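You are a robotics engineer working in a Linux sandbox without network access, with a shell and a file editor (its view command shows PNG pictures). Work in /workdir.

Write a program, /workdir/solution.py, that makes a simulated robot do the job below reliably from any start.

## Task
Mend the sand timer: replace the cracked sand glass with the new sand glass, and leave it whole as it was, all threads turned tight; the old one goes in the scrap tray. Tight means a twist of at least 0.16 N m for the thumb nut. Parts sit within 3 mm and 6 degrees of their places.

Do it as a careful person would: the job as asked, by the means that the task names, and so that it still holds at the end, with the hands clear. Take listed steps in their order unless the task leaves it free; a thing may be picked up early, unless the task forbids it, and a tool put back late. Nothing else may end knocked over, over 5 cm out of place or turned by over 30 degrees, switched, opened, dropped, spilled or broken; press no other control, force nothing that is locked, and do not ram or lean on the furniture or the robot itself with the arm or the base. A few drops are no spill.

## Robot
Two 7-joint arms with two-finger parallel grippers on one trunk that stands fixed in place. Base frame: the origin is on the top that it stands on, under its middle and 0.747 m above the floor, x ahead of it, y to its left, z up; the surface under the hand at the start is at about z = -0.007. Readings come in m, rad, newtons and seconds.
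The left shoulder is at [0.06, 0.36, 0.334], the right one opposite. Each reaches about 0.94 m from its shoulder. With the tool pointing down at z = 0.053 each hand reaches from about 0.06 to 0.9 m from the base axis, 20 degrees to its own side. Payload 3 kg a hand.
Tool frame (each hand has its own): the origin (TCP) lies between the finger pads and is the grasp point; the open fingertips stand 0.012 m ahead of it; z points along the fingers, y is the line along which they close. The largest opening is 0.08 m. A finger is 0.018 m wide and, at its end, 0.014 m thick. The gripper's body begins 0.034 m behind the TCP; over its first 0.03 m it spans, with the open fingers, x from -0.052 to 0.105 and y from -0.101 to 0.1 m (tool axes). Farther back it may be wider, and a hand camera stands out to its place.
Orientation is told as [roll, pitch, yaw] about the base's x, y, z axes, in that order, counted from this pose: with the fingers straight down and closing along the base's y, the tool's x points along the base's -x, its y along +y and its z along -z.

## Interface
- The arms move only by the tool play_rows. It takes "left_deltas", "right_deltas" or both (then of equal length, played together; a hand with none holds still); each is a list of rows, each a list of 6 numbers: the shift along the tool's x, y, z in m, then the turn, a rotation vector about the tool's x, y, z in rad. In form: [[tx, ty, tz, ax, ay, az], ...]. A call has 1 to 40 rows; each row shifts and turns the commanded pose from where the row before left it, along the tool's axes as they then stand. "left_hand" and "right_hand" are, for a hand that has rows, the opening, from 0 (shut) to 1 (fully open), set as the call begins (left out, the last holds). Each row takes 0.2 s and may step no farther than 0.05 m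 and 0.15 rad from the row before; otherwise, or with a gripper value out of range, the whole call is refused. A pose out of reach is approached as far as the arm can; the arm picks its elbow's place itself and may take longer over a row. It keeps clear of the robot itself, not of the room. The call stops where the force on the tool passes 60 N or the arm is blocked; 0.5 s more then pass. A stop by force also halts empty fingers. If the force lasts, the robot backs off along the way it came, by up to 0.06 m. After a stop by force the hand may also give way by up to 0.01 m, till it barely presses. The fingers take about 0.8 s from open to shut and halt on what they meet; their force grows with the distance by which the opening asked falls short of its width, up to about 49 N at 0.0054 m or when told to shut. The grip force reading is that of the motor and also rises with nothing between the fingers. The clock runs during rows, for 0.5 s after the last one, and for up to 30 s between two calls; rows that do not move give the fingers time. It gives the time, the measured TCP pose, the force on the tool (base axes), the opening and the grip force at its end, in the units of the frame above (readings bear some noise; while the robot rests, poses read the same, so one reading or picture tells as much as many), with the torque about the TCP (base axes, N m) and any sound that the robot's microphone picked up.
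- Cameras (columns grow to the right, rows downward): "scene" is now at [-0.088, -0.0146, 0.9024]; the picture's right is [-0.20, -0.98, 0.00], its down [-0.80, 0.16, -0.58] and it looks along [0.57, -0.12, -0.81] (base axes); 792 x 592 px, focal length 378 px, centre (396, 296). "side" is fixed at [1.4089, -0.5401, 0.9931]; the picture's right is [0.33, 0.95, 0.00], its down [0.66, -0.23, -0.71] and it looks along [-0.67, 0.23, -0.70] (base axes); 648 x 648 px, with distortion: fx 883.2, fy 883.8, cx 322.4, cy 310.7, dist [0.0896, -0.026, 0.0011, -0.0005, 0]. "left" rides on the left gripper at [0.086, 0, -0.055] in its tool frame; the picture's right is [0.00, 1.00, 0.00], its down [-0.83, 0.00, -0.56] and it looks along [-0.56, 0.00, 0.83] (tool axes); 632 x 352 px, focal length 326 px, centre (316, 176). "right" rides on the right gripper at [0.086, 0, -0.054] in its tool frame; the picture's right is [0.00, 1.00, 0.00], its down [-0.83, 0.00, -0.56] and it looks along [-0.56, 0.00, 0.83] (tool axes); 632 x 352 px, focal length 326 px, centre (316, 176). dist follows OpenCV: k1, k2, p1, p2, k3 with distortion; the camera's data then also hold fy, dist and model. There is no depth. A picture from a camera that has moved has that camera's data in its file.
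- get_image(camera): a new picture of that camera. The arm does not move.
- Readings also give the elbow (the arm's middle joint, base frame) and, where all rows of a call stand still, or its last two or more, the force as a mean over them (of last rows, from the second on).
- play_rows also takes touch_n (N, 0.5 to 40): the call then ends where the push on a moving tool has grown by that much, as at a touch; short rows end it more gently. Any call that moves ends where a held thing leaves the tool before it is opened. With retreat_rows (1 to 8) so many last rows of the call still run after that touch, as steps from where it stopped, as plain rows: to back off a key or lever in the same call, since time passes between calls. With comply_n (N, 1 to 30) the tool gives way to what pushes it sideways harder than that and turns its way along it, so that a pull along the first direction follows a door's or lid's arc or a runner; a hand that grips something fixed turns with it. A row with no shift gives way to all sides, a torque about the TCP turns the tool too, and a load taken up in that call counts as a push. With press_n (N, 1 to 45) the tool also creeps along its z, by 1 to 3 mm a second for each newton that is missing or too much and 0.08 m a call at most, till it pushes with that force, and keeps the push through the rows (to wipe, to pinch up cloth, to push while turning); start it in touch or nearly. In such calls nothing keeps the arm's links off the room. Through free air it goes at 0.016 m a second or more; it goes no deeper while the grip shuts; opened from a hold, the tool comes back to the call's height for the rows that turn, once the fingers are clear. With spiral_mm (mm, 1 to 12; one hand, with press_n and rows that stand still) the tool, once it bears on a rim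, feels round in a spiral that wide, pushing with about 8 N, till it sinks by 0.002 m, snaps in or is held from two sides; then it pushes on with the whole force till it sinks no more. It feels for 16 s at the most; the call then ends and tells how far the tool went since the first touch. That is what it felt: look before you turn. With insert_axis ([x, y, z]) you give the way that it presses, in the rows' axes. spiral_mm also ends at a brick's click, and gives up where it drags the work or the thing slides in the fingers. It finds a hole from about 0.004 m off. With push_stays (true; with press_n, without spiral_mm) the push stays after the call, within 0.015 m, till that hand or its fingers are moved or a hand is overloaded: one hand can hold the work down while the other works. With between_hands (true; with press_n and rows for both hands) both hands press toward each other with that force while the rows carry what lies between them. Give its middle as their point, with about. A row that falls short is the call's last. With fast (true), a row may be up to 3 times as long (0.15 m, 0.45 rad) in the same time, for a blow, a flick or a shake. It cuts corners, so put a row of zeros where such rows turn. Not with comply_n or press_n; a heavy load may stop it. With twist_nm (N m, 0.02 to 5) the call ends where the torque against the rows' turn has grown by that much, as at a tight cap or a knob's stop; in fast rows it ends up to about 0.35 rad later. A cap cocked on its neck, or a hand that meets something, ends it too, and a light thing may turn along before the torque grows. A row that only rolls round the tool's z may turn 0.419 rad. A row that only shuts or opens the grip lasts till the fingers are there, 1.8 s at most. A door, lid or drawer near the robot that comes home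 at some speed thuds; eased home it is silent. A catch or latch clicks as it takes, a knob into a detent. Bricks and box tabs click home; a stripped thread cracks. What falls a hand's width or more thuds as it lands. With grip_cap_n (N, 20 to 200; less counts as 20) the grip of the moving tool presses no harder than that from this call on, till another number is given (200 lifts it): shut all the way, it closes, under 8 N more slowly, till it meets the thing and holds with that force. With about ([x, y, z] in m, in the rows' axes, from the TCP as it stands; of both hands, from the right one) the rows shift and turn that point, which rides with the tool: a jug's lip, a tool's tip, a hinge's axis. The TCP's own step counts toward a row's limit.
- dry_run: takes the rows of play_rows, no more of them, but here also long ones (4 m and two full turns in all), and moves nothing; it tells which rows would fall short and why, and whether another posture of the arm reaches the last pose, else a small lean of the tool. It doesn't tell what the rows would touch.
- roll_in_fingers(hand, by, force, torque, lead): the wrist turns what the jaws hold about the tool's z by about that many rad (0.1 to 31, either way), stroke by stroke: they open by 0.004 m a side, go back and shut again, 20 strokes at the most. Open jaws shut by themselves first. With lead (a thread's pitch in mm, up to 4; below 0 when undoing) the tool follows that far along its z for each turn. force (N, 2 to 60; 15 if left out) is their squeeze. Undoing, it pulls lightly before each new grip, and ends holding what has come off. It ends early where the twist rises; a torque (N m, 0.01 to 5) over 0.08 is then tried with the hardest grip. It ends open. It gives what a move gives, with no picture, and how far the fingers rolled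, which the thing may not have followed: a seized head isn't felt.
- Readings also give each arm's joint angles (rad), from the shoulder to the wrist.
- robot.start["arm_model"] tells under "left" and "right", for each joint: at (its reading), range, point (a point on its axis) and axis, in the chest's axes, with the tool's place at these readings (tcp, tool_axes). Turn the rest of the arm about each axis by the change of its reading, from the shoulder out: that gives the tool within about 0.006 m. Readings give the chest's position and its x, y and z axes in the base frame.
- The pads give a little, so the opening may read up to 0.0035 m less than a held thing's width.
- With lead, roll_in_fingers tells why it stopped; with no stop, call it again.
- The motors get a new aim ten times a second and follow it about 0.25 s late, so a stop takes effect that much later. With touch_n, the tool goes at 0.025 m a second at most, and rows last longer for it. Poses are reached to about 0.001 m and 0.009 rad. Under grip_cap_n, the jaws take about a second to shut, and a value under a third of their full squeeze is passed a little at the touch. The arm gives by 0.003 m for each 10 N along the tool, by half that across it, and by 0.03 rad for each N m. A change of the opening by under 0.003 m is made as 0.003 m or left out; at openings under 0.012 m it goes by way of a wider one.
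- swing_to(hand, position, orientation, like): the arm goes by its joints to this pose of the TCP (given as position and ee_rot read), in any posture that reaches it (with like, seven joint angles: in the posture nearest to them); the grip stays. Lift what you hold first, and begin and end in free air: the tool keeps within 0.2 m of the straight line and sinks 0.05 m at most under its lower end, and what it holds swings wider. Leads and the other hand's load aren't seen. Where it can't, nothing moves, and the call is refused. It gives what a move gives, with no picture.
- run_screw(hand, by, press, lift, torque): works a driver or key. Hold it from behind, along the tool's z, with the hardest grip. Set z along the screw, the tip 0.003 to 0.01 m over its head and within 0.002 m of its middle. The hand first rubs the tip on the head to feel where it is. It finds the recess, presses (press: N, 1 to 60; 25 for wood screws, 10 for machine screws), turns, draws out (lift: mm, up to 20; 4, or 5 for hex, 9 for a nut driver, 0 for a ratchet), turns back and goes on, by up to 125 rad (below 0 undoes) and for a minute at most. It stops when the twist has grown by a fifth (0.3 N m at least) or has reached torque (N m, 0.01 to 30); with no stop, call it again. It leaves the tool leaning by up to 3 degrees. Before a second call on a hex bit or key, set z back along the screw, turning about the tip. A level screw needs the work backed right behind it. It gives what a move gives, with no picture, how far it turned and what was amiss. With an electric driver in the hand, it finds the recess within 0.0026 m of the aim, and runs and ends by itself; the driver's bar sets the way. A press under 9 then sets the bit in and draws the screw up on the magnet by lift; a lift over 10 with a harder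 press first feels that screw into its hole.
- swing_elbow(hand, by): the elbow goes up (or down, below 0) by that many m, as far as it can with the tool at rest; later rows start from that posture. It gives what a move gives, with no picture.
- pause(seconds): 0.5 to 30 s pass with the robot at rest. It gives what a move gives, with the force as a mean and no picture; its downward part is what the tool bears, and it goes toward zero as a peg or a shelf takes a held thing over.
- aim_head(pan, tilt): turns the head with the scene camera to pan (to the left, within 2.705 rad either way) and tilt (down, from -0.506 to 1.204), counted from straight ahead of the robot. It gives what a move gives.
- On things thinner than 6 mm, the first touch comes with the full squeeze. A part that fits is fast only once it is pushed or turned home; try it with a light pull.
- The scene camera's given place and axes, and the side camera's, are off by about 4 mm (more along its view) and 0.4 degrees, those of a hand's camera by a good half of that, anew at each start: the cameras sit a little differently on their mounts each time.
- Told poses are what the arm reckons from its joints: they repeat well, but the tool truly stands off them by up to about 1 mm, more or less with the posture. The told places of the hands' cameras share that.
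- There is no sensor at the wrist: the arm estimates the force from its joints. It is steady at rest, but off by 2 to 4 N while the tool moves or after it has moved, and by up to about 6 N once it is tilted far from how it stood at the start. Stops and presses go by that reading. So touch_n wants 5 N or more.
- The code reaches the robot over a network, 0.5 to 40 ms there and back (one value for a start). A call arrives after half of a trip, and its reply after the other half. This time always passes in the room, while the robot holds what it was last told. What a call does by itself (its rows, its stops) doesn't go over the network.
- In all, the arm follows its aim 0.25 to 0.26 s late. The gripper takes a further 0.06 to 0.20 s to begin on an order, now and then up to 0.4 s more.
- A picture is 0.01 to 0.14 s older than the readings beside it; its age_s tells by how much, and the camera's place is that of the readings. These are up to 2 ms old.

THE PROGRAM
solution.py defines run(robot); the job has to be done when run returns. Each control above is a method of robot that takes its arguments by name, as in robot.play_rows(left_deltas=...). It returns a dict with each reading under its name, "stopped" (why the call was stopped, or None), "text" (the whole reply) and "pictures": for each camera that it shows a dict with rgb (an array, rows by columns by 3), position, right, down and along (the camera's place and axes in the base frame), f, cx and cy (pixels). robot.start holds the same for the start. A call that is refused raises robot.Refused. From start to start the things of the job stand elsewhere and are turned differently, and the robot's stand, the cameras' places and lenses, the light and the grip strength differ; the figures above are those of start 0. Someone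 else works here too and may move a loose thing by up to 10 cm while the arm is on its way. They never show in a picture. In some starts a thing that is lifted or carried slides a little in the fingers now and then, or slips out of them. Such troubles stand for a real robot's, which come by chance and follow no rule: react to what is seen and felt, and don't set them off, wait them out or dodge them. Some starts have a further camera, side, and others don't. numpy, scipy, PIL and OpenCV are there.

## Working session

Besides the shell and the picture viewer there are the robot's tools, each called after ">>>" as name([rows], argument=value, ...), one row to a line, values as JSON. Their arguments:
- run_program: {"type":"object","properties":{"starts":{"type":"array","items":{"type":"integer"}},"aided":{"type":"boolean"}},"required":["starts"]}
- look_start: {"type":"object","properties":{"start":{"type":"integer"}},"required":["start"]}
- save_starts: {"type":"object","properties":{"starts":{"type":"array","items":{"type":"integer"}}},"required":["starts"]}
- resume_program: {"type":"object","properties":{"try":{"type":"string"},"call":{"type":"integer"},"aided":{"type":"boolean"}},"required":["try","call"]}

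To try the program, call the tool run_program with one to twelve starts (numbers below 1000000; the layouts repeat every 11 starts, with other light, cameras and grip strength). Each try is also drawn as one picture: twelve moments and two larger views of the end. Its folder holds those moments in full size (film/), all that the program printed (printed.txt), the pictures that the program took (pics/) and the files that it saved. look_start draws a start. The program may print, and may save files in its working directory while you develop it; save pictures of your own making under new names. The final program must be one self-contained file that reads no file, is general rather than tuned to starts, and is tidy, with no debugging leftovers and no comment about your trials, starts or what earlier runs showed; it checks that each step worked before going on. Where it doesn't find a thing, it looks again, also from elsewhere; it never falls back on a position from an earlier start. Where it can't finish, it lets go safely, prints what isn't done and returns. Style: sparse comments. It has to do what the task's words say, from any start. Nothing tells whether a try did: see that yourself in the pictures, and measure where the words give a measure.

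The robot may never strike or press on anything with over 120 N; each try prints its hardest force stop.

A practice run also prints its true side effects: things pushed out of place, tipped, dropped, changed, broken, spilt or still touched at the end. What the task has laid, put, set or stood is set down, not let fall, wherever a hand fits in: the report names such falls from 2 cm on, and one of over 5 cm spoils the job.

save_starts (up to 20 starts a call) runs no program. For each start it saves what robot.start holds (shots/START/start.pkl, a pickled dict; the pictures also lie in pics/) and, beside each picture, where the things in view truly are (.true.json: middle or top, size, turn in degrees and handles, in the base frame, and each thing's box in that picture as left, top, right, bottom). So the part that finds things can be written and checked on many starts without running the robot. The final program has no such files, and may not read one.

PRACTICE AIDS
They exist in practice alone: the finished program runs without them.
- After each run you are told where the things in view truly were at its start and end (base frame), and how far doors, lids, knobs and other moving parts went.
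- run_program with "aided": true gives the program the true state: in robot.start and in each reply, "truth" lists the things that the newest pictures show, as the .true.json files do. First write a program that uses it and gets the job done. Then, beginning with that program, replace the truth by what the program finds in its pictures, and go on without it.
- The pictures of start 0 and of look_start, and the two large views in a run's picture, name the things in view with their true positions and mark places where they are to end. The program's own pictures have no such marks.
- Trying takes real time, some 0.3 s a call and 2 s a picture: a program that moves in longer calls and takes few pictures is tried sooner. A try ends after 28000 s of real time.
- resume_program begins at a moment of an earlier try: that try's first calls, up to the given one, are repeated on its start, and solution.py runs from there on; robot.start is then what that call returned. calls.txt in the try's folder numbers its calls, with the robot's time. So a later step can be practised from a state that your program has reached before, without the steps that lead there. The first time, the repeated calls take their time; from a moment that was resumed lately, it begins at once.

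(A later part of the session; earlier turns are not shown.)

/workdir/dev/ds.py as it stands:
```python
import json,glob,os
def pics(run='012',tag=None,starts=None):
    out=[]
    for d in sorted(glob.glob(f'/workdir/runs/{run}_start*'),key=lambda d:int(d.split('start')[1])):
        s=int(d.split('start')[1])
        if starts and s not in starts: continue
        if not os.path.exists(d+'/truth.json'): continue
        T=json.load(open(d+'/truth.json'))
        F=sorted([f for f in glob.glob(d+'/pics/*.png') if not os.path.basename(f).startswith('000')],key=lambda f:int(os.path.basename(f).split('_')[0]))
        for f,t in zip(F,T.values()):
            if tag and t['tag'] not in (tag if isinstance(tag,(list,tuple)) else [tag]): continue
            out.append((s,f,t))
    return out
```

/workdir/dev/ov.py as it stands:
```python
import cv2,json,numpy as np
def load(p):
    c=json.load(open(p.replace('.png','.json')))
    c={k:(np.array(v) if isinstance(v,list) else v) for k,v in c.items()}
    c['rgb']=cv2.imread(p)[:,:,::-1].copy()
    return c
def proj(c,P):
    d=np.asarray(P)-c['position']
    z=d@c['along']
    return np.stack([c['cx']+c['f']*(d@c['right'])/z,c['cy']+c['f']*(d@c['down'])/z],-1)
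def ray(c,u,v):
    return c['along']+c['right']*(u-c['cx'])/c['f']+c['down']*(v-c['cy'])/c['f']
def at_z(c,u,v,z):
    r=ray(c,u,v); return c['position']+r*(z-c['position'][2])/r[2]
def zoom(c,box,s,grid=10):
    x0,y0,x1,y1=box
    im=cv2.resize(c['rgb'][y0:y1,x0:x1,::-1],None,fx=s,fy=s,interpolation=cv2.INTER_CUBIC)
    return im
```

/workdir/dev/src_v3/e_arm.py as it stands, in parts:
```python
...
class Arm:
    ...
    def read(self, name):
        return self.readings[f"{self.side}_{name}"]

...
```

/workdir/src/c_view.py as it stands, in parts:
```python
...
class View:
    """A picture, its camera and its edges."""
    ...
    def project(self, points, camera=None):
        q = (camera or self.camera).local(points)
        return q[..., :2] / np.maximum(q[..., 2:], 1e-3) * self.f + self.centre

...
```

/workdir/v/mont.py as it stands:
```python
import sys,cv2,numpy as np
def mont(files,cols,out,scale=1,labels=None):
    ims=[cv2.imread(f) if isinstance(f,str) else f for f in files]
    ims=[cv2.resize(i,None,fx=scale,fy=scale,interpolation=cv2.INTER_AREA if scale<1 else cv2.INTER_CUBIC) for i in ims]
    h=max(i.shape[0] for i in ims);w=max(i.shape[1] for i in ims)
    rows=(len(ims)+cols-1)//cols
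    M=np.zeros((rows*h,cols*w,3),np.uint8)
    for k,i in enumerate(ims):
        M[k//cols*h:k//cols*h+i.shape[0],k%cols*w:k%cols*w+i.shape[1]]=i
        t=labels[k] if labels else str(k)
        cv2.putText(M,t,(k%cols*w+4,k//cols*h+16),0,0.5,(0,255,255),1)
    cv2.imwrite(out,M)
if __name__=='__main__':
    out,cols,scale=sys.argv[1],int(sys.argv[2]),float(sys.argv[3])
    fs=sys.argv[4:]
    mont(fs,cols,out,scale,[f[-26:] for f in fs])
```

```bash
cd /workdir; ls runs/026_start15 runs/027_start15; sed -n 120,160p runs/026_start15/calls.txt | cut -c1-260; echo; tail -40 runs/026_start15/log.txt | cut -c1-330; cat runs/027_start15/printed.txt | cut -c1-1500
```

```text
runs/026_start15:
calls.txt
film
film.png
log.txt
mounts.json
pics
pics.json
printed.txt
solution.py

runs/027_start15:
calls.txt
film
film.png
pics
printed.txt
solution.py
120 213.8 s play_rows
121 214.7 s play_rows
122 215.7 s play_rows
123 219.4 s play_rows
124 220.4 s play_rows
125 221.7 s play_rows
126 222.7 s play_rows
127 226.4 s play_rows
128 227.3 s play_rows
129 228.3 s play_rows
130 230.6 s play_rows
131 232.0 s play_rows
132 233.2 s play_rows
133 234.2 s play_rows
134 237.1 s play_rows
135 238.1 s play_rows
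136 238.1 s get_image
137 241.7 s play_rows
138 242.6 s play_rows
139 242.7 s get_image
140 243.9 s play_rows
141 244.9 s play_rows
142 247.8 s play_rows
143 249.0 s play_rows
144 249.9 s play_rows
145 251.4 s play_rows
146 251.5 s get_image
147 253.6 s play_rows
148 253.6 s get_image
149 255.7 s play_rows
150 255.8 s get_image
151 257.7 s play_rows
152 257.7 s get_image
153 259.6 s play_rows
154 261.4 s play_rows
155 262.8 s play_rows
156 264.0 s play_rows
157 265.0 s play_rows
158 269.5 s play_rows
159 270.6 s swing_to
160 271.6 s play_rows

 > seek timer
  . 214 t362 r 5 [0.0,0.0,-105.3] 0.00 > p [377.4,-10.6,325.8] [-0.2,-0.1,47.9] F [-0.1,1.2,-0.6] Tz0.06 H [-0.4,-1.6,0.7] q [0.85,-0.22,-0.02] o29.4 g0
  ~ [-0.3,-0.6,-0.1]
  . 215 t364 r 5 [-35.8,26.1,-16.6] -0.04 > p [382.9,34.8,337.5] [0.1,20.3,50.0] F [0.7,1.0,-1.1] Tz0.10 H [-0.7,-1.2,1.4] q [0.87,0.10,0.01] o29.4 g0
  ~ [0.6,0.2,-0.3]
  . 216 get_image right timer[390,-20,83]y-13 new s[420,228,64]y56 top p[391,-21,161]y-12 thumb[400,24,169]y154 thumb[347,-33,169]y95 thumb[423,-50,169]y65 crack[390,-19,86]y-14
  = recognise view216 timer 0.14 -> True s0.67 [390.7,-19.8,-2.2]y-42.9
 . 217 t372 r 5 [34.5,-25.7,19.8] 0.04 > p [377.9,-10.0,326.2] [0.0,0.0,48.0] F [0.6,2.0,0.1] Tz0.03 H [-0.8,-0.5,1.4] q [0.84,-0.21,-0.01] o29.4 g0
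 ~ [0.2,0.0,0.3]
 . 218 t374 r 5 [-0.0,0.0,105.3] 0.00 > p [377.9,-9.8,220.6] [0.0,0.1,48.0] F [0.1,-0.2,-0.2] Tz0.05 H [-0.8,-0.5,1.4] q [0.83,-0.06,0.00] o29.4 g0
 ~ [0.2,0.2,-0.0]
 . 219 get_image right timer[390,-20,83]y-13 new s[420,228,64]y56 top p[391,-21,161]y-12 thumb[400,24,169]y154 thumb[347,-33,169]y95 thumb[423,-50,169]y65 crack[390,-19,86]y-14
 = recognise view219 timer -> True s0.70 [390.3,-19.5,-2.2]y-42.5
 . 220 t378 r 12 [0.0,0.0,0.0] 1.57 > p [377.9,-9.8,220.5] [-0.1,-0.1,-42.3] F [-1.6,1.8,-1.1] Tz-0.02 H [-0.9,-0.5,1.4] q [0.75,-0.06,0.08] o29.4 g0
 ~ [0.2,0.2,-0.1]
 . 221 get_image right timer[390,-20,83]y-13 new s[420,228,64]y56 top p[391,-21,161]y-12 thumb[400,24,169]y154 thumb[347,-33,169]y95 thumb[423,-50,169]y65 crack[390,-19,86]y-14
 = pinpoint timer <lambda> -> (view219 view221) [390.3,-19.9,-2.2]y-42.9 ERR[0.3,0.1,0.1]y0.1 t0
Traceback (most recent call last):
  File "solution.py", line 1480, in run
    main(job)
    ~~~~^^^^^
  File "solution.py", line 1541, in main
    job.unscrew(nut)
    ~~~~~~~~~~~^^^^^
  File "solution.py", line 1443, in g
    try: r = f(self, *a, **k)
             ~^^^^^^^^^^^^^^^
  File "solution.py", line 1140, in unscrew
    self.reach_nut(nut, -Arm.TWIST)
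    ~~~~~~~~~~~~~~^^^^^^^^^^^^^^^^^
  File "solution.py", line 1078, in reach_nut
    rise = self.nut_rise(nut, views)
  File "solution.py", line 1443, in g
    try: r = f(self, *a, **k)
             ~^^^^^^^^^^^^^^^
  File "solution.py", line 1071, in nut_rise
    raise Trouble(f"{nut.name} isn't seen on its stud")
<run_path>.Trouble: thumb nut 1 isn't seen on its stud

mounts [0.7,0.7,-0.2][0.04,-0.12,-0.09] [1.9,1.5,1.2][0.03,0.07,0.06] real 555.6646282672882
wait 263.4 [0.3648, 0.0389, 0.1927] [0.1, 1.0, 1.7] stopped (left hand): the force on the tool passed its limit at 612 N (the readings are from after the stop); the commanded pose is now the measured one [('timer', [0.462, 0.07, 0.089], -53.0, 20), ('top p', [0.439, 0.053, 0.162], -53.0, 20)]
0 264.0 [0.3649, 0.0389, 0.1932] [0.2, 0.5, 1.2] stopped in row 1 (left hand): the held thing left the tool; the commanded pose is now the measured one [('timer', [0.498, 0.098, 0.083], -52.0, 0), ('top p', [0.497, 0.097, 0.161], -52.0, 0)]
32]
left_ee_rot: [0.107, 0.021, -2.876]
left_ft_force: [0.2, 0.5, 1.2]
left_ft_torque: [0.04, 0.03, 0.0]
left_opening: 0.0
left_gripper_force: 28.5
left_joint angles: [0.902, -0.115, -0.098, 2.646, 0.045, 0.508, -2.11]
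left_elbow: [0.0941, 0.3289, 0.6571]
right_position: [0.3932, -0.1164, 0.2213]
right_ee_rot: [-0.005, -0.949, 1.899]
right_ft_force: [0.1, 2.1, -1.6]
right_ft_torque: [0.09, -0.08, 0.14]
right_opening: 0.0401
right_gripper_force: 0.1
right_joint angles: [0.3, -0.124, 0.007, 2.639, 1.164, 1.089, -2.421]
right_elbow: [0.1011, -0.347, 0.6579]
left joints allow a turn about the tool's z of: [1.571, -4.189]
chest position: [0.0, -0.0001, 0.3339]
chest axes: [[1.0, 0.0, 0.0], [0.0, 1.0, 0.0], [0.0, 0.0, 1.0]]
head pan, tilt: [-0.115, 1.061]
stops so far: 1, the hardest at 612 N
stopped in row 1 (left hand): the held thing left the tool; the commanded pose is now the measured one
```

```bash
cd /workdir; grep -n "turn_timer" runs/026_start15/log.txt; awk '/\. 13[0-9] /,/\. 156 /' runs/026_start15/log.txt | grep -v '^ *~' | cut -c1-360 | head -50; echo; awk '/\. 128 /,/\. 146 /' runs/025_start15/log.txt | grep -v '^ *~' | cut -c1-360 | head -40
```

```text
74: > turn_timer [359.9,54.7,-2.2]y138.6
169: > turn_timer [359.9,54.7,-2.2]y18.6
266: > turn_timer [359.9,54.7,-2.2]y-101.4
 . 130 t231 r 9 [40.4,0.0,-131.0] 0.00 > p [393.3,-117.0,221.3] [-0.3,-54.4,108.8] F [-0.9,1.7,-1.5] Tz0.00 H [0.8,-1.5,-0.2] q [0.30,-0.12,0.01] o40.1 g0
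 . 131 t232 l 4 [-0.0,0.0,-45.0] 0.00 > p [325.3,84.2,220.5] [-0.2,-0.1,-41.6] F [-0.1,0.0,-0.9] Tz0.04 H [-0.8,1.7,-1.5] q [0.89,-0.33,-0.09] o28.8 g0
> steadied thumb nut 3 g 1
 > turn_timer [359.9,54.7,-2.2]y-101.4
  . 132 t233 l 1 [0.0,0.0,0.0] 0.00 _hand=0.3975 > p [325.3,84.1,220.4] [-0.2,-0.1,-41.6] F [-0.1,-0.1,-0.9] Tz0.04 H [-0.8,1.8,-1.6] q [0.89,-0.33,-0.09] o31.7 g0
  . 133 t234 l 2 [-0.2,0.2,0.0] -0.00 > p [326.4,84.0,220.2] [-0.2,-0.1,-41.6] F [0.2,-0.5,-0.8] Tz0.05 H [-0.8,1.7,-1.6] q [0.89,-0.32,-0.09] o31.7 g0
  . 134 t237 l 12 [-30.7,-26.6,0.1] -1.57 > p [359.8,55.1,220.1] [0.2,0.1,48.6] F [-1.2,-0.4,-0.7] Tz0.00 H [-0.8,1.7,-1.5] q [0.65,-0.18,0.14] o31.7 g0
  . 135 t238 l 2 [0.2,-0.2,0.1] -0.00 > p [359.8,54.0,220.1] [0.2,0.1,48.5] F [-0.4,-0.3,-0.8] Tz0.02 H [-0.7,1.7,-1.7] q [0.66,-0.18,0.14] o31.7 g0
  . 136 get_image left timer[360,56,83]y49 new s[420,228,64]y56 top p[360,56,161]y49 thumb[326,85,169]y169 thumb[352,11,168]y49 thumb[402,70,169]y169 crack[360,55,86]y49
  = recognise view136 timer -> True s0.66 [359.7,55.1,-2.2]y19.2
  . 137 t242 l 12 [-0.0,0.7,0.0] 1.56 > p [359.6,54.5,219.7] [0.1,0.2,-41.1] F [-0.7,-1.1,-0.2] Tz0.14 H [-0.8,1.6,-1.6] q [0.84,-0.18,-0.04] o31.7 g0
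  . 138 t243 l 2 [0.1,0.1,-0.3] -0.00 > p [359.4,55.2,220.1] [0.1,0.2,-40.9] F [-0.3,-0.3,-0.4] Tz0.21 H [-0.7,1.6,-1.6] q [0.84,-0.18,-0.04] o31.7 g0
  . 139 get_image left timer[360,56,83]y49 new s[420,228,64]y56 top p[360,56,161]y49 thumb[326,85,169]y169 thumb[352,11,168]y49 thumb[402,70,169]y169 crack[360,55,86]y49
  = pinpoint timer station -> (view136 view139) [359.9,55.2,-2.2]y19.2 ERR[-0.1,-0.8,0.1]y0.2 t0
  . 140 t244 l 3 [-0.0,0.1,26.0] 0.00 > p [359.8,56.0,194.8] [0.1,0.2,-40.9] F [0.2,0.1,0.7] Tz0.12 H [-0.9,1.7,-1.6] q [0.83,-0.13,-0.04] o31.7 g0
  . 141 t245 l 2 [-0.4,-0.4,0.2] 0.00 > p [359.7,54.9,194.8] [0.1,0.2,-40.9] F [-0.6,0.7,0.9] Tz0.12 H [-0.8,1.9,-1.6] q [0.83,-0.13,-0.04] o31.7 g0
  . 142 t248 l 12 [0.0,-0.0,20.3] 0.00 uch_n=5 > p [359.6,54.6,174.1] [0.1,0.2,-40.9] F [-0.8,-0.1,0.3] Tz0.23 H [-0.8,1.8,-1.4] q [0.83,-0.07,-0.04] o31.7 g0
  = lower [359.9,55.2,174.5]y-40.8 -> -0.0004 
  . 143 t249 l 1 [0.0,0.0,0.0] 0.00 _hand=0 > p [359.6,54.7,174.1] [0.1,0.2,-40.9] F [-0.2,0.0,0.2] Tz0.27 H [-0.9,1.7,-1.6] q [0.83,-0.07,-0.04] o24.8 g37
  . 144 t250 l 2 [0.0,-0.0,2.0] 0.00 > p [359.8,54.5,174.1] [0.0,0.2,-40.9] F [-1.3,0.5,4.8] Tz0.22 H [-0.9,1.7,-1.6] q [0.83,-0.07,-0.04] o24.8 g37
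  . 145 t251 l 5 [-0.4,-0.3,0.0] 0.60 > p [360.4,54.2,174.4] [0.0,-0.1,-75.4] F [-0.3,-0.9,7.2] Tz0.01 H [-0.8,1.6,-1.7] q [0.85,-0.07,-0.05] o24.8 g38
  . 146 get_image left timer[360,55,83]y15 new s[420,228,64]y56 top p[360,55,161]y15 thumb[349,98,169]y135 thumb[329,23,168]y15 thumb[404,43,169]y135 crack[361,55,86]y16
  = follow top plate (view146) -> 0.01013 s0.66 rise 0.00 nut [360.5,54.5,148.8]y-14.6 ERR[0.5,-0.5,0.1]y0.4 t0
  . 147 t254 l 5 [0.2,-0.6,0.0] 0.60 > p [358.8,54.2,174.2] [0.0,-0.1,-109.6] F [0.5,0.2,7.8] Tz0.27 H [-0.8,1.6,-1.7] q [0.86,-0.08,-0.07] o24.8 g37
  . 148 get_image left timer[359,55,83]y-18 new s[420,228,64]y56 top p[359,55,161]y-18 thumb[373,98,169]y101 thumb[315,46,168]y-18 thumb[389,21,169]y101 crack[359,55,86]y-18
  = follow top plate (view148) -> 0.01585 s0.66 rise 0.00 nut [359.2,54.5,148.8]y-48.1 ERR[0.2,-0.5,0.1]y-0.1 t0
  . 149 t256 l 5 [0.5,0.4,-0.0] 0.60 > p [359.9,55.0,174.2] [0.3,-0.1,-143.9] F [-0.7,-1.3,7.3] Tz0.07 H [-0.8,1.8,-1.6] q [0.88,-0.08,-0.09] o24.8 g37
  . 150 get_image left timer[360,56,83]y-52 new s[420,228,64]y56 top p[360,56,161]y-52 thumb[396,83,169]y68 thumb[318,72,168]y-52 thumb[366,11,169]y67 crack[360,55,86]y-52
  = follow top plate (view150) -> 0.01182 s0.68 rise 0.00 nut [359.9,54.7,148.8]y-81.8 ERR[-0.1,-1.3,0.1]y0.2 t0
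  . 151 t258 l 4 [0.0,-0.0,-0.0] 0.34 > p [359.9,54.2,174.3] [0.4,0.1,-163.7] F [0.7,1.1,5.6] Tz-0.05 H [-0.8,1.8,-1.5] q [0.89,-0.07,-0.10] o24.8 g37
  . 152 get_image left timer[360,55,83]y-71 new s[420,228,64]y56 top p[360,55,161]y-71 thumb[403,69,169]y48 thumb[327,85,168]y-71 thumb[351,11,169]y48 crack[361,54,86]y-71
  = follow top plate (view152) -> 0.003195 s0.62 rise 0.00 nut [360.0,54.1,148.8]y-101.3 ERR[0.0,-0.9,0.1]y-0.3 t0
  . 153 t260 l 1 [-0.1,0.4,-2.3] 0.00 > p [369.9,36.0,191.4] [3.1,1.6,-164.3] F [1.7,-8.8,-5.1] Tz-0.01 H [-1.2,2.4,-1.3] q [0.89,-0.08,-0.09] o24.8 g37 stopped in row 1 (left hand): the force on the tool passed its limit at 586 N (the readings are from after the
  . 154 t261 l 1 [0.0,0.0,0.0] 0.00 _hand=0.3975 > p [370.6,35.7,193.0] [3.4,1.7,-164.3] F [0.8,-1.2,2.5] Tz-0.02 H [-1.1,2.3,-1.6] q [0.89,-0.09,-0.09] o31.3 g0
  . 155 t263 l 4 [1.3,2.4,-44.9] 0.00 > p [369.3,37.1,239.6] [3.0,2.4,-164.3] F [-1.1,-2.0,0.9] Tz0.12 H [-0.9,2.4,-1.6] q [0.89,-0.20,-0.08] o31.5 g0
 . 156 t264 l 1 [0.0,0.0,0.0] 0.00 _hand=0.3625 > p [369.3,36.6,239.6] [3.0,2.4,-164.3] F [-1.2,-1.9,0.9] Tz0.11 H [-1.0,2.4,-1.5] q [0.89,-0.19,-0.08] o28.6 g0

  . 128 t229 l 1 [0.0,0.0,0.0] 0.00 _hand=0.3975 > p [325.0,84.7,220.1] [-0.3,0.0,-41.3] F [-0.5,-0.6,0.2] Tz0.18 H [-1.0,2.0,-0.1] q [0.90,-0.33,-0.10] o31.7 g0
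  . 129 t230 l 2 [0.0,0.0,-0.4] 0.00 > p [325.0,84.7,220.1] [-0.3,0.0,-41.3] F [-0.6,-0.6,0.3] Tz0.19 H [-1.1,1.9,-0.2] q [0.90,-0.33,-0.10] o31.7 g0
  . 130 t233 l 12 [-30.7,-26.6,0.1] -1.57 > p [358.1,54.9,220.4] [0.1,0.3,48.8] F [-0.8,0.4,-0.2] Tz0.03 H [-1.1,1.9,-0.1] q [0.67,-0.19,0.13] o31.7 g0
  . 131 t234 l 2 [0.0,-0.0,0.3] -0.00 > p [358.1,54.9,220.5] [0.0,0.3,48.7] F [-0.8,0.4,-0.2] Tz0.02 H [-1.1,1.9,0.0] q [0.67,-0.19,0.13] o31.7 g0
  . 132 get_image left timer[359,56,83]y49 new s[420,228,64]y56 top p[359,56,161]y49 thumb[325,85,169]y168 thumb[351,12,168]y50 thumb[401,71,169]y169 crack[359,57,86]y50
  = recognise view132 timer -> True s0.65 [358.9,55.5,-2.1]y19.5
  . 133 t238 l 12 [-0.4,0.4,-0.0] 1.56 > p [358.6,55.3,220.1] [0.1,0.0,-40.6] F [-0.7,-2.3,1.5] Tz0.14 H [-1.0,1.9,-0.1] q [0.79,-0.19,0.01] o31.7 g0
  . 134 get_image left timer[359,56,83]y49 new s[420,228,64]y56 top p[359,56,161]y49 thumb[325,85,169]y168 thumb[351,12,168]y50 thumb[401,71,169]y169 crack[359,57,86]y50
  = pinpoint timer station -> (view132 view134) [358.9,55.5,-2.1]y19.5 ERR[-0.1,-0.5,0.2]y0.5 t0
  . 135 t239 l 3 [0.0,0.0,26.0] -0.00 > p [358.8,55.4,194.5] [0.1,0.0,-40.5] F [0.5,-1.7,0.4] Tz0.23 H [-1.0,1.9,0.0] q [0.79,-0.13,0.01] o31.7 g0
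  . 136 t242 l 11 [-0.0,-0.0,19.9] 0.00 uch_n=5 > p [358.9,55.3,175.0] [0.1,0.0,-40.5] F [-1.3,-0.4,0.7] Tz0.09 H [-1.1,1.9,0.0] q [0.78,-0.08,0.01] o31.7 g0
  = lower [358.9,55.5,174.6]y-40.5 -> 0.0004 
  . 137 t243 l 1 [0.0,0.0,0.0] 0.00 _hand=0 > p [358.9,55.4,175.0] [0.1,-0.1,-40.5] F [-1.9,-1.3,1.5] Tz0.07 H [-1.0,1.8,0.1] q [0.78,-0.08,0.01] o24.6 g37
  . 138 t245 l 5 [-0.9,0.2,0.0] 0.60 > p [359.4,55.2,174.9] [0.0,-0.2,-75.0] F [-1.2,-1.0,0.8] Tz0.19 H [-1.0,1.9,-0.2] q [0.81,-0.08,-0.01] o24.6 g37
  . 139 get_image left timer[359,56,83]y15 new s[420,228,64]y56 top p[359,56,161]y15 thumb[347,99,169]y134 thumb[328,24,168]y15 thumb[403,45,169]y135 crack[360,57,86]y16
  = follow top plate (view139) -> 0.007633 s0.65 rise 0.00 nut [359.6,55.4,148.9]y-14.4 ERR[0.6,-0.6,0.2]y0.6 t0
  . 140 t247 l 5 [-0.6,-0.1,0.0] 0.60 > p [359.3,54.4,174.6] [0.1,-0.1,-109.1] F [-0.2,0.9,0.5] Tz0.15 H [-1.1,2.0,0.0] q [0.83,-0.08,-0.03] o24.6 g37
  . 141 get_image left timer[360,55,83]y-18 new s[420,228,64]y56 top p[360,55,161]y-18 thumb[374,98,169]y100 thumb[315,46,168]y-18 thumb[389,22,169]y101 crack[360,56,86]y-18
  = follow top plate (view141) -> 0.01238 s0.67 rise 0.00 nut [359.7,54.6,148.9]y-48.1 ERR[-0.3,-0.4,0.2]y-0.1 t0
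  . 142 t249 l 5 [0.2,-0.2,-0.0] 0.60 > p [359.7,55.5,174.4] [0.2,0.1,-143.4] F [-0.8,1.2,1.7] Tz0.14 H [-1.0,1.9,-0.1] q [0.84,-0.08,-0.05] o24.6 g37
  . 143 get_image left timer[360,56,83]y-52 new s[420,228,64]y56 top p[360,56,161]y-52 thumb[396,84,169]y66 thumb[319,73,168]y-52 thumb[366,12,169]y67 crack[361,56,86]y-52
  = follow top plate (view143) -> 0.008244 s0.66 rise 0.00 nut [360.3,55.7,148.9]y-82.0 ERR[0.3,-0.3,0.2]y-0.0 t0
  . 144 t251 l 4 [-1.0,0.3,0.0] 0.34 > p [358.6,54.4,173.4] [-0.1,0.1,-163.0] F [1.0,-0.9,-1.8] Tz0.07 H [-0.8,1.9,0.2] q [0.86,-0.07,-0.06] o24.6 g37
  . 145 get_image left timer[402,63,87]y-82t29 new s[420,228,64]y56 top p[365,56,156]y-82t29 thumb[400,62,184]y72t29 thumb[336,93,151]y-81t29 thumb[347,15,151]y67t29 crack[399,63,89]y-78t30
. 146 t254 l 1 [0.1,-0.6,1.3] 0.00 > p [358.8,54.5,173.9] [0.1,-0.1,-162.9] F [1.1,-1.0,1.2] Tz0.12 H [-0.8,1.7,0.0] q [0.86,-0.07,-0.06] o24.4 g37
```

View /workdir/runs/027_start15/film.png

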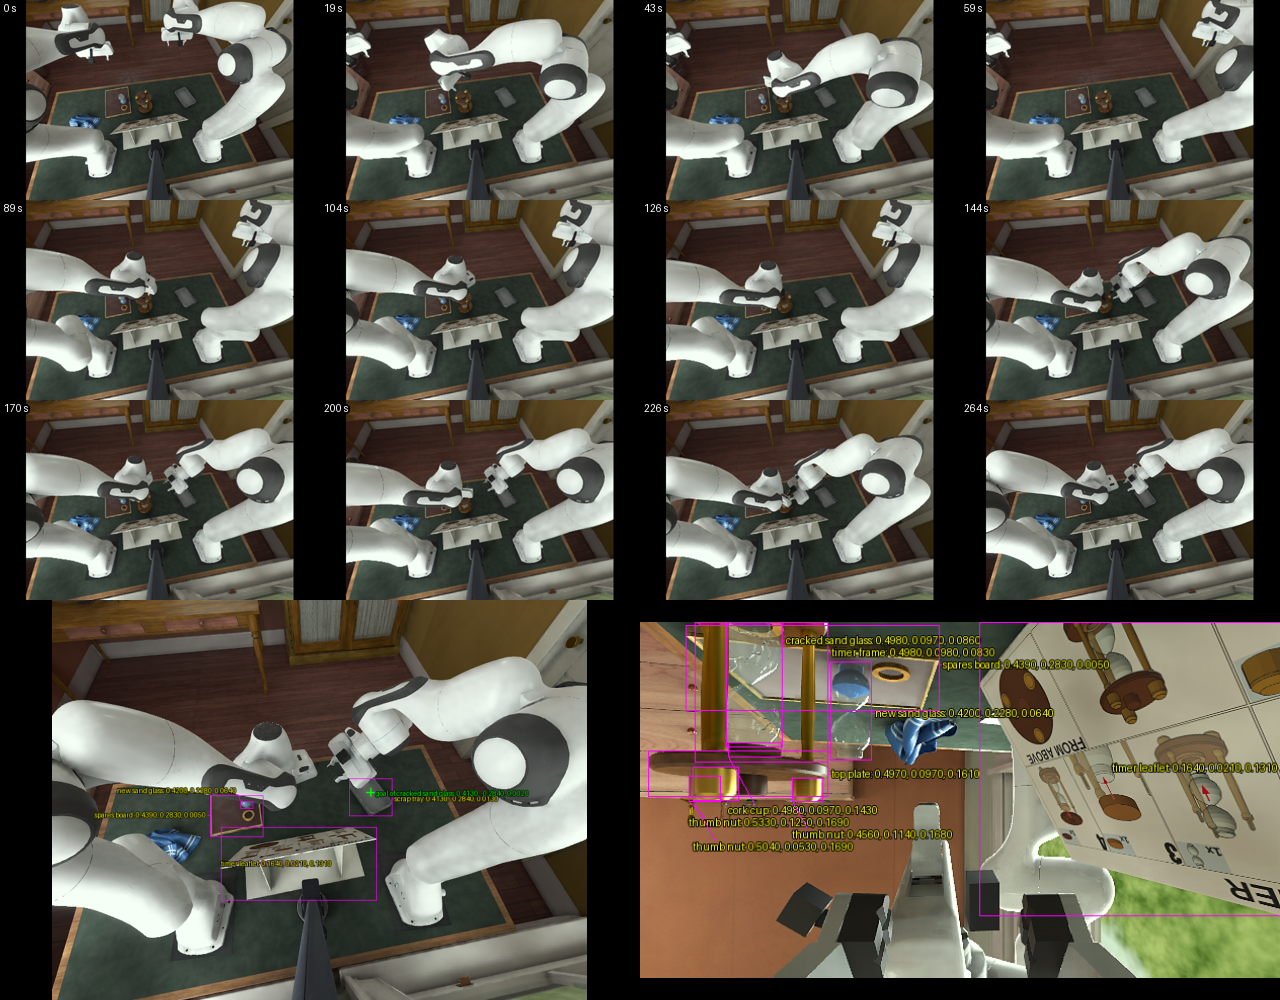

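```bash
cd /workdir; cat > solution.py <<'E'
def run(robot):
    for k in range(14):
        o = robot.play_rows(left_deltas=[[0]*6])
        g = robot.get_image(camera='right')
        print(o['time_s'], o['left_position'], o['left_ft_force'], o['left_ft_torque'], o['left_opening'], str(o['stopped'])[40:100], [(t['name'][:5], t['centre'], t['yaw'], t['tilt']) for t in g['truth'] if t['name'] in('timer frame','cracked sand glass','cork cup')])
        if o['stopped']: break
E
```

```text
(no output)
```

>>> resume_program(try="026_start15", call=152, aided=true)

```text
start 15: the program ran to its end; ended at 263 s after 14 calls; force stops 1, the hardest at 612 N; side effects: none; picture: runs/028_start15/film.png
truly, at the start (base frame, m): timer frame middle [0.36, 0.054, 0.083], turned 123.0 degrees; new sand glass middle [0.42, 0.228, 0.064], turned 56.0 degrees; top plate middle [0.36, 0.054, 0.161], turned 123.0 degrees; thumb nut middle [0.322, 0.03, 0.168], turned 123.0 degrees; thumb nut middle [0.4, 0.034, 0.168], turned 123.0 degrees; thumb nut middle [0.357, 0.099, 0.168], turned 123.0 degrees; cracked sand glass middle [0.36, 0.054, 0.086], turned 123.0 degrees; scrap tray top [0.413, -0.284, 0.002], turned 112.0 degrees; spares board middle [0.439, 0.283, 0.005], turned 97.0 degrees; scrap tray middle [0.413, -0.284, 0.013], turned 112.0 degrees
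truly, at the end (base frame, m): timer frame middle [0.464, 0.072, 0.088], turned -53.0 degrees; new sand glass middle [0.42, 0.228, 0.064], turned 56.0 degrees; top plate middle [0.444, 0.057, 0.162], turned -53.0 degrees; thumb nut middle [0.477, 0.082, 0.184], turned 100.0 degrees; thumb nut middle [0.403, 0.074, 0.162], turned -62.0 degrees; thumb nut middle [0.45, 0.012, 0.163], turned 98.0 degrees; cracked sand glass middle [0.462, 0.07, 0.091], turned -54.0 degrees; scrap tray top [0.413, -0.284, 0.002], turned 112.0 degrees; timer leaflet middle [0.164, 0.021, 0.131], turned 95.0 degrees; scrap tray middle [0.413, -0.284, 0.013], turned 112.0 degrees; spares board middle [0.439, 0.283, 0.005], turned 97.0 degrees
258.5 [0.3599, 0.0543, 0.1739] [0.8, 1.0, 5.5] [-0.04, -0.02, -0.05] 0.0248  [('timer', [0.36, 0.055, 0.083], -71.0, 0), ('cork ', [0.361, 0.054, 0.143], -71.0, 0), ('crack', [0.361, 0.054, 0.086], -71.0, 0)]
259.3 [0.3599, 0.0543, 0.1739] [0.8, 0.9, 5.5] [-0.05, -0.02, -0.01] 0.0248  [('timer', [0.36, 0.055, 0.083], -71.0, 0), ('cork ', [0.361, 0.054, 0.143], -71.0, 0), ('crack', [0.361, 0.054, 0.086], -71.0, 0)]
260.0 [0.3599, 0.0543, 0.1739] [0.8, 1.0, 5.6] [-0.08, 0.03, -0.07] 0.0248  [('timer', [0.36, 0.055, 0.083], -71.0, 0), ('cork ', [0.361, 0.054, 0.143], -71.0, 0), ('crack', [0.361, 0.054, 0.086], -71.0, 0)]
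260.8 [0.3599, 0.0543, 0.1739] [0.9, 0.9, 5.6] [-0.02, 0.01, -0.01] 0.0248  [('timer', [0.36, 0.055, 0.083], -71.0, 0), ('cork ', [0.361, 0.054, 0.143], -71.0, 0), ('crack', [0.361, 0.054, 0.086], -71.0, 0)]
261.6 [0.3599, 0.0543, 0.1739] [0.9, 1.0, 5.6] [-0.07, 0.04, -0.11] 0.0248  [('timer', [0.36, 0.055, 0.083], -71.0, 0), ('cork ', [0.361, 0.054, 0.143], -71.0, 0), ('crack', [0.361, 0.054, 0.086], -71.0, 0)]
262.4 [0.3599, 0.0543, 0.1739] [1.0, 0.9, 5.4] [-0.02, -0.01, 0.0] 0.0248  [('timer', [0.36, 0.055, 0.083], -71.0, 0), ('cork ', [0.361, 0.054, 0.143], -71.0, 0), ('crack', [0.361, 0.054, 0.086], -71.0, 0)]
263.4 [0.3648, 0.0389, 0.1928] [0.1, 1.0, 1.7] [0.02, 0.01, 0.01] 0.0 on the tool passed its limit at 612 N (the readings are from [('timer', [0.462, 0.07, 0.089], -53.0, 20), ('crack', [0.459, 0.068, 0.091], -54.0, 21)]
```

```bash
cd /workdir; cat dev/vis.py | head -40; ls shots/15 shots/15/pics; cat > /tmp/a.py <<'E'
import sys,pickle,glob
exec(''.join(open(f).read() for f in sorted(glob.glob('/workdir/src/[a-d]_*.py'))))
s=pickle.load(open('/workdir/shots/15/start.pkl','rb'))
v=View(s['pictures']['scene'])
xs=np.arange(1.0,-0.4,-0.002); ys=np.arange(1.0,-1.0,-0.002)
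P=np.stack(np.meshgrid(xs,ys,[-0.002],indexing='ij'),-1)[:,:,0]
px=v.project(P).astype(np.float32)
im=cv2.remap(v.rgb,px[...,0],px[...,1],cv2.INTER_LINEAR)
g=cv2.cvtColor(im,cv2.COLOR_RGB2GRAY)
L=cv2.createLineSegmentDetector().detect(g)[0].reshape(-1,4)
for l in L:
    d=l[2:]-l[:2]
    if np.hypot(*d)>90:
        print(l.round(), 'ang', round(math.degrees(math.atan2(-d[0],-d[1]))%90,2)); cv2.line(im,tuple(l[:2].astype(int)),tuple(l[2:].astype(int)),(255,0,0),1)
cv2.imwrite('/tmp/m.png',im[...,::-1])
E
python /tmp/a.py
```

```text
import sys,json,glob,pickle
sys.path[:0]=['/workdir/dev','/workdir/v']
exec(''.join(open(f).read() for f in sorted(glob.glob('/workdir/src/[a-z]_*.py'))))
import ov
from ds import pics
from mont import mont
def lv(f): return View(ov.load(f))
def draw(v,items,s=2,edges=False,box=None):
    im=cv2.resize(v.rgb[:,:,::-1],None,fx=s,fy=s,interpolation=cv2.INTER_CUBIC)
    if edges:
        v.find_edges()
        for u in v.edges: cv2.circle(im,tuple(np.int32((u+0.5)*s)),0,(255,255,0),-1)
    for so,po in items:
        pts,n,e,gap,o=v.match(so,po)
        for u,g in zip(v.project(po.apply(pts)),gap): cv2.circle(im,tuple(np.int32((u+0.5)*s)),1,(0,255,0) if g<1.6 else (0,0,255),-1)
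    if box: im=im[box[1]*s:box[3]*s,box[0]*s:box[2]*s]
    return im
def T(t,name,i=0): return [x for x in t['truth'] if x['name']==name][i]
def tframe(t):
    f=T(t,'timer frame'); return upright(np.array(f['centre'])-[0,0,0.0853],math.radians(f['yaw']+90))
def timer(nuts=(0,1,2)):
    s=moved(DISC,UP*PLATE_Z)+FRAME
    for k in nuts: s=s+moved(NUT,POSTS[k]+UP*NUT_Z)
    return s
def grid(r,step,rz=0,sz=None):
    a=np.arange(-r,r+1e-9,step); z=np.arange(-rz,rz+1e-9,sz or step)
    return np.stack(np.meshgrid(a,a,z),-1).reshape(-1,3)
def single(v,S,p,r=0.009,rz=0.009):
    g=grid(r,0.001,rz,0.0015); sc=v.scan(S,p,g,2.5); p=Pose(p.p+g[sc.argmax()],p.R)
    return refine([v],S,p,[.003,.003,.003,0,0,.05])[0]
def calib(vs,S,p0):
    P=[single(v,S,p0) for v in vs]
    A=np.concatenate([np.c_[np.eye(3),-v.camera.R] for v in vs]+[np.c_[np.zeros((3,3)),np.eye(3)*0.1]])
    x=np.linalg.lstsq(A,np.concatenate([q.p for q in P]+[np.zeros(3)]),rcond=None)[0]
    m0=upright(x[3:])
    for v in vs: v.camera=v.camera@m0
    q,m=refine(vs,S,Pose(x[:3],P[0].R),[.003,.003,.003,0,0,.05],[.002]*3+[.005]*3)
    for v in vs: v.camera=v.camera@m
    return q,m0@m
def shape_stats(items,names):
shots/15:
pics
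start.pkl

shots/15/pics:
000_left.json
000_left.png
000_left.true.json
000_right.json
000_right.png
000_right.true.json
000_scene.json
000_scene.png
000_scene.true.json
000_side.json
000_side.png
000_side.true.json
[ 42. 405.  97. 546.] ang 21.46
[728. 489. 842. 463.] ang 12.86
[362. 611. 471. 624.] ang 83.33
[873. 435. 999. 371.] ang 26.51
[387. 479. 481. 471.] ang 4.52
[877. 671. 948. 570.] ang 55.23
[461. 598. 323. 606.] ang 3.16
[489. 626. 637. 643.] ang 83.37
[768. 658. 876. 671.] ang 83.43
[304. 226. 396. 217.] ang 5.75
[112. 582. 283. 602.] ang 83.31
[398. 213. 301. 223.] ang 5.8
[299. 224. 313. 352.] ang 6.21
[414. 343. 400. 215.] ang 6.16
[947. 572. 531. 594.] ang 3.1
[587. 366. 379. 382.] ang 4.31
[316. 348. 303. 227.] ang 6.12
[397. 219. 410. 338.] ang 6.18
[409. 339. 317. 349.] ang 6.2
[ 90. 208.  97. 351.] ang 2.59
[323. 602. 459. 594.] ang 3.27
[433. 191.  91. 208.] ang 2.72
[119. 581. 114. 481.] ang 2.65
[463. 582. 236. 595.] ang 3.11
[917. 563. 822. 567.] ang 2.63
[107. 326. 102. 221.] ang 2.65
[179. 215. 308. 209.] ang 2.71
[822. 566. 817. 472.] ang 3.51
[809. 342. 799. 176.] ang 3.47
[309. 209. 787. 186.] ang 2.67
[809. 563. 517. 579.] ang 3.13
[788. 188. 798. 349.] ang 3.39
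[593. 184. 437. 191.] ang 2.56
[798. 175. 667. 180.] ang 2.57
[556. 589. 689. 582.] ang 2.99
[886. 451. 893. 561.] ang 3.45
```

View /tmp/m.png

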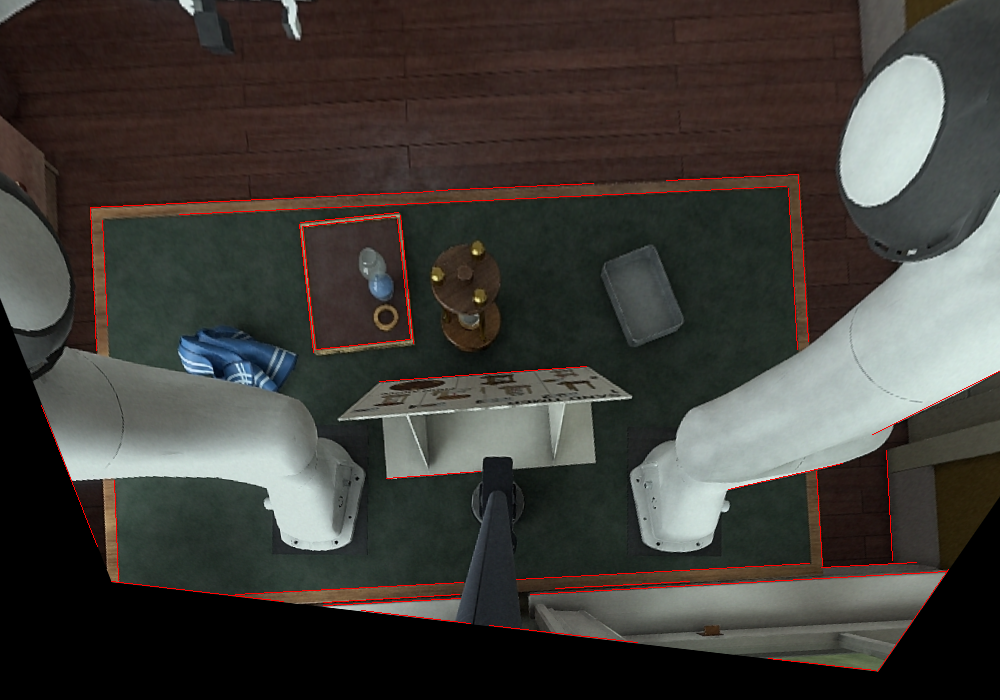

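```bash
cd /workdir; cat > solution.py <<'E'
def run(robot):
    def rep(tag,o):
        g = robot.get_image(camera='right')
        T=[(t['name'][:5], t['centre'], t['yaw'], t['tilt']) for t in g['truth'] if t['name'] in('timer frame',)]
        print(tag, o['time_s'], o['left_ft_force'], str(o['stopped'])[56:76], T)
        return o['stopped'] or T[0][3]>2
    def P(row,n=1,**k): return robot.play_rows(left_deltas=[row]*n,**k)
    Z=[0]*6
    P(Z,left_hand=0.4); P([0,0,-0.002,0,0,0])
    for k in range(2):
        if rep('open',robot.pause(seconds=30)): return
    P(Z,left_hand=0); P([0,0,0.002,0,0,0]); P([0,0,0,0,0,-0.15],2)
    for k in range(2):
        if rep('back',robot.pause(seconds=30)): return
    P([0,0,0,0,0,0.15],4)
    for k in range(2):
        if rep('on',robot.pause(seconds=30)): return
    P([0,0,0,0,0,-0.15],2)
    for k in range(2):
        if rep('same',robot.pause(seconds=30)): return
E
```

```text
(no output)
```

>>> resume_program(try="026_start15", call=152, aided=true)

```text
start 15: the program ran to its end; ended at 510 s after 23 calls; force stops 0; side effects: timer top is still touched; picture: runs/029_start15/film.png
truly, at the start (base frame, m): timer frame middle [0.36, 0.054, 0.083], turned 123.0 degrees; new sand glass middle [0.42, 0.228, 0.064], turned 56.0 degrees; top plate middle [0.36, 0.054, 0.161], turned 123.0 degrees; thumb nut middle [0.322, 0.03, 0.168], turned 123.0 degrees; thumb nut middle [0.4, 0.034, 0.168], turned 123.0 degrees; thumb nut middle [0.357, 0.099, 0.168], turned 123.0 degrees; cracked sand glass middle [0.36, 0.054, 0.086], turned 123.0 degrees; scrap tray top [0.413, -0.284, 0.002], turned 112.0 degrees; spares board middle [0.439, 0.283, 0.005], turned 97.0 degrees; scrap tray middle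 [0.413, -0.284, 0.013], turned 112.0 degrees
truly, at the end (base frame, m): timer frame middle [0.36, 0.055, 0.083], turned -71.0 degrees; new sand glass middle [0.42, 0.228, 0.064], turned 56.0 degrees; cork cup middle [0.361, 0.054, 0.143], turned -71.0 degrees; top plate middle [0.36, 0.055, 0.161], turned -71.0 degrees; thumb nut middle [0.403, 0.069, 0.169], turned 48.0 degrees; thumb nut middle [0.326, 0.085, 0.168], turned -71.0 degrees; thumb nut middle [0.351, 0.011, 0.169], turned 48.0 degrees; cracked sand glass middle [0.361, 0.054, 0.086], turned -71.0 degrees; scrap tray top [0.413, -0.284, 0.002], turned 112.0 degrees; timer leaflet middle [0.164, 0.021, 0.131], turned 95.0 degrees; scrap tray middle [0.413, -0.284, 0.013], turned 112.0 degrees; spares board middle [0.439, 0.283, 0.005], turned 97.0 degrees
open 291.4 [0.8, -0.8, -0.4]  [('timer', [0.36, 0.055, 0.083], -72.0, 0)]
open 322.0 [0.7, -0.8, -0.3]  [('timer', [0.36, 0.055, 0.083], -72.0, 0)]
back 355.2 [0.3, 0.0, 6.2]  [('timer', [0.361, 0.055, 0.083], -55.0, 0)]
back 385.8 [-0.2, 0.2, 6.5]  [('timer', [0.361, 0.055, 0.083], -55.0, 0)]
on 417.8 [0.2, 0.1, 7.6]  [('timer', [0.36, 0.055, 0.083], -88.0, 0)]
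on 448.4 [0.3, 0.5, 7.6]  [('timer', [0.36, 0.055, 0.083], -88.0, 0)]
same 479.9 [1.1, -2.6, 5.9]  [('timer', [0.36, 0.055, 0.083], -71.0, 0)]
same 510.4 [0.7, -2.5, 6.1]  [('timer', [0.36, 0.055, 0.083], -71.0, 0)]
```

```bash
cd /workdir; cat > solution.py <<'E'
def run(robot):
    def rep(tag,o):
        g = robot.get_image(camera='right')
        T=[(t['name'][:5], t['centre'], t['yaw'], t['tilt']) for t in g['truth'] if t['name'] in('timer frame',)]
        print(tag, o['time_s'], o['left_ft_force'], str(o['stopped'])[56:76], T)
        return o['stopped'] or T[0][3]>2
    def P(row,n=1,**k): return robot.play_rows(left_deltas=[row]*n,**k)
    Z=[0]*6
    if rep('roll',P([0,0,0,0,0,-0.15],2)): return
    if rep('back',robot.pause(seconds=30)): return
    if rep('ease',P([0,0,-0.0023,0,0,0])): return
    if rep('eased',robot.pause(seconds=30)): return
    for k in range(4):
        if rep('slow',P([0,0,0,0,0,0.0025],40)): return
E
```

```text
(no output)
```

>>> resume_program(try="026_start15", call=152, aided=true)

```text
start 15: the program ran to its end; ended at 356 s after 16 calls; force stops 0; side effects: timer top is still touched; picture: runs/030_start15/film.png
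truly, at the start (base frame, m): timer frame middle [0.36, 0.054, 0.083], turned 123.0 degrees; new sand glass middle [0.42, 0.228, 0.064], turned 56.0 degrees; top plate middle [0.36, 0.054, 0.161], turned 123.0 degrees; thumb nut middle [0.322, 0.03, 0.168], turned 123.0 degrees; thumb nut middle [0.4, 0.034, 0.168], turned 123.0 degrees; thumb nut middle [0.357, 0.099, 0.168], turned 123.0 degrees; cracked sand glass middle [0.36, 0.054, 0.086], turned 123.0 degrees; scrap tray top [0.413, -0.284, 0.002], turned 112.0 degrees; spares board middle [0.439, 0.283, 0.005], turned 97.0 degrees; scrap tray middle [0.413, -0.284, 0.013], turned 112.0 degrees
truly, at the end (base frame, m): timer frame middle [0.36, 0.055, 0.083], turned -77.0 degrees; new sand glass middle [0.42, 0.228, 0.064], turned 56.0 degrees; cork cup middle [0.361, 0.054, 0.143], turned -76.0 degrees; top plate middle [0.36, 0.055, 0.161], turned -77.0 degrees; thumb nut middle [0.404, 0.065, 0.169], turned 43.0 degrees; thumb nut middle [0.329, 0.088, 0.168], turned -76.0 degrees; thumb nut middle [0.347, 0.012, 0.169], turned 43.0 degrees; cracked sand glass middle [0.361, 0.054, 0.086], turned -76.0 degrees; scrap tray top [0.413, -0.284, 0.002], turned 112.0 degrees; timer leaflet middle [0.164, 0.021, 0.131], turned 95.0 degrees; scrap tray middle [0.413, -0.284, 0.013], turned 112.0 degrees; spares board middle [0.439, 0.283, 0.005], turned 97.0 degrees
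roll 258.7 [1.2, -1.9, 6.3]  [('timer', [0.36, 0.055, 0.083], -55.0, 0)]
back 289.3 [-0.7, -0.2, 7.2]  [('timer', [0.36, 0.055, 0.083], -55.0, 0)]
ease 290.1 [-0.4, 0.2, 1.3]  [('timer', [0.36, 0.056, 0.083], -54.0, 0)]
eased 320.6 [0.9, -0.4, 0.7]  [('timer', [0.36, 0.055, 0.083], -54.0, 0)]
slow 330.0 [0.4, -1.4, -1.6]  [('timer', [0.36, 0.055, 0.083], -60.0, 0)]
slow 338.6 [-1.3, -0.1, -4.0]  [('timer', [0.36, 0.055, 0.083], -65.0, 0)]
slow 347.1 [0.3, -0.3, -3.0]  [('timer', [0.36, 0.056, 0.083], -71.0, 0)]
slow 355.7 [1.5, -1.0, -2.0]  [('timer', [0.36, 0.055, 0.083], -77.0, 0)]
```

```bash
cd /workdir; ls runs/028_start15/pics | head -30; cat > /tmp/a.py <<'E'
import cv2,glob,numpy as np
F=sorted(f for f in glob.glob('/workdir/runs/028_start15/pics/*right.png'))
print(F)
a,b,c=[cv2.imread(f) for f in (F[-7],F[-2],F[-1])]
d=np.clip(128+6*(cv2.GaussianBlur(a.astype(np.float32),(0,0),1)-cv2.GaussianBlur(b.astype(np.float32),(0,0),1)),0,255).astype(np.uint8)
cv2.imwrite('/tmp/m.png',np.vstack([np.hstack([a,b]),np.hstack([d,c])]))
E
python /tmp/a.py
```

```text
182_left.json
182_left.png
184_right.json
184_right.png
186_right.json
186_right.png
188_right.json
188_right.png
190_right.json
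190_right.png
192_right.json
192_right.png
194_right.json
194_right.png
196_right.json
196_right.png
['/workdir/runs/028_start15/pics/184_right.png', '/workdir/runs/028_start15/pics/186_right.png', '/workdir/runs/028_start15/pics/188_right.png', '/workdir/runs/028_start15/pics/190_right.png', '/workdir/runs/028_start15/pics/192_right.png', '/workdir/runs/028_start15/pics/194_right.png', '/workdir/runs/028_start15/pics/196_right.png']
```

View /tmp/m.png

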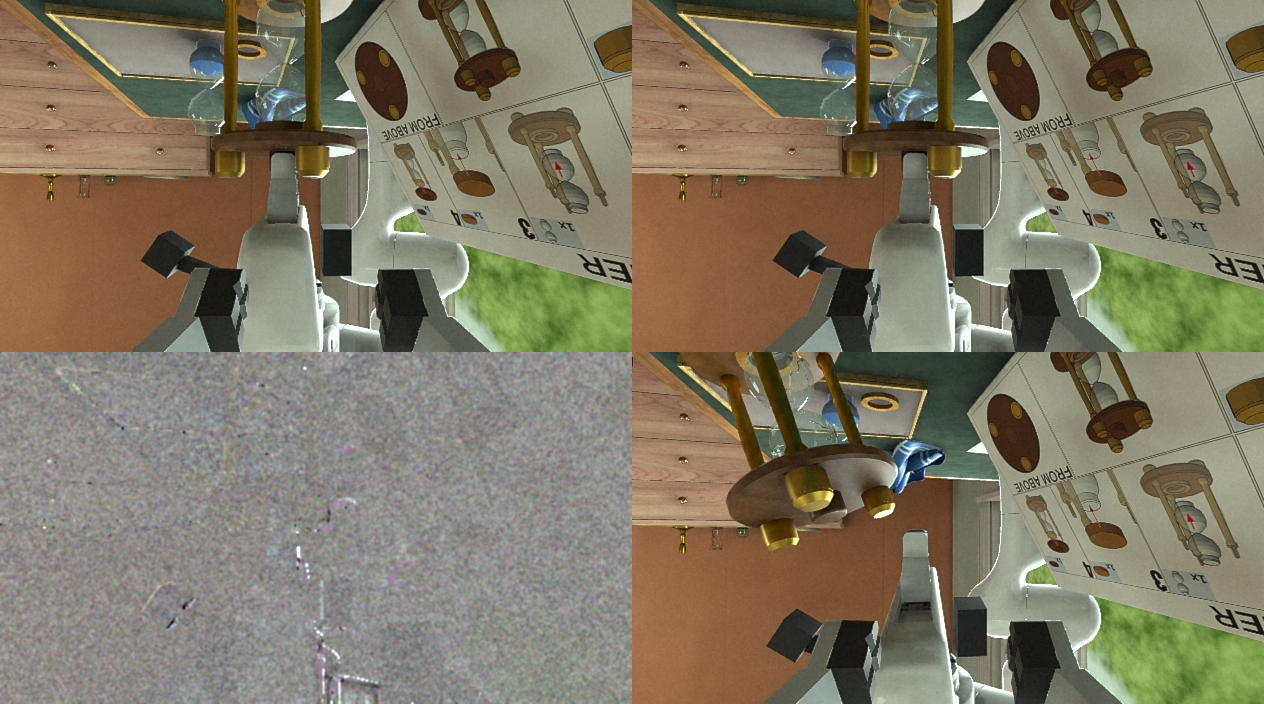

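```bash
cd /workdir; cat > solution.py <<'E'
def run(robot):
    def rep(tag,o):
        g = robot.get_image(camera='right')
        T=[(t['centre'], t['yaw'], t['tilt']) for t in g['truth'] if t['name'] in('timer frame',)]
        print(tag, o['time_s'], str(o['stopped'])[56:86], T, o['left_ee_rot'][2])
        return o['stopped'] or T[0][2]>2
    def P(row,n=1,**k): return robot.play_rows(left_deltas=[row]*n,**k)
    def W(): return robot.play_rows(left_deltas=([[0,0,-0.0002,0,0,0.0005]]*10+[[0,0,0.0002,0,0,-0.0005]]*10+[[0,0,-0.0002,0,0,-0.0005]]*10+[[0,0,0.0002,0,0,0.0005]]*10))
    if rep('go',P([0.002,0.002,0,0,0,0],4)): return
    for k in range(9):
        for j in range(3):
            o=W()
            if o['stopped']: break
        if rep('w%d'%k,o): return
        o=P([-0.001,-0.001,0,0,0,0])
        if o['stopped']: rep('mv',o); return
E
```

```text
(no output)
```

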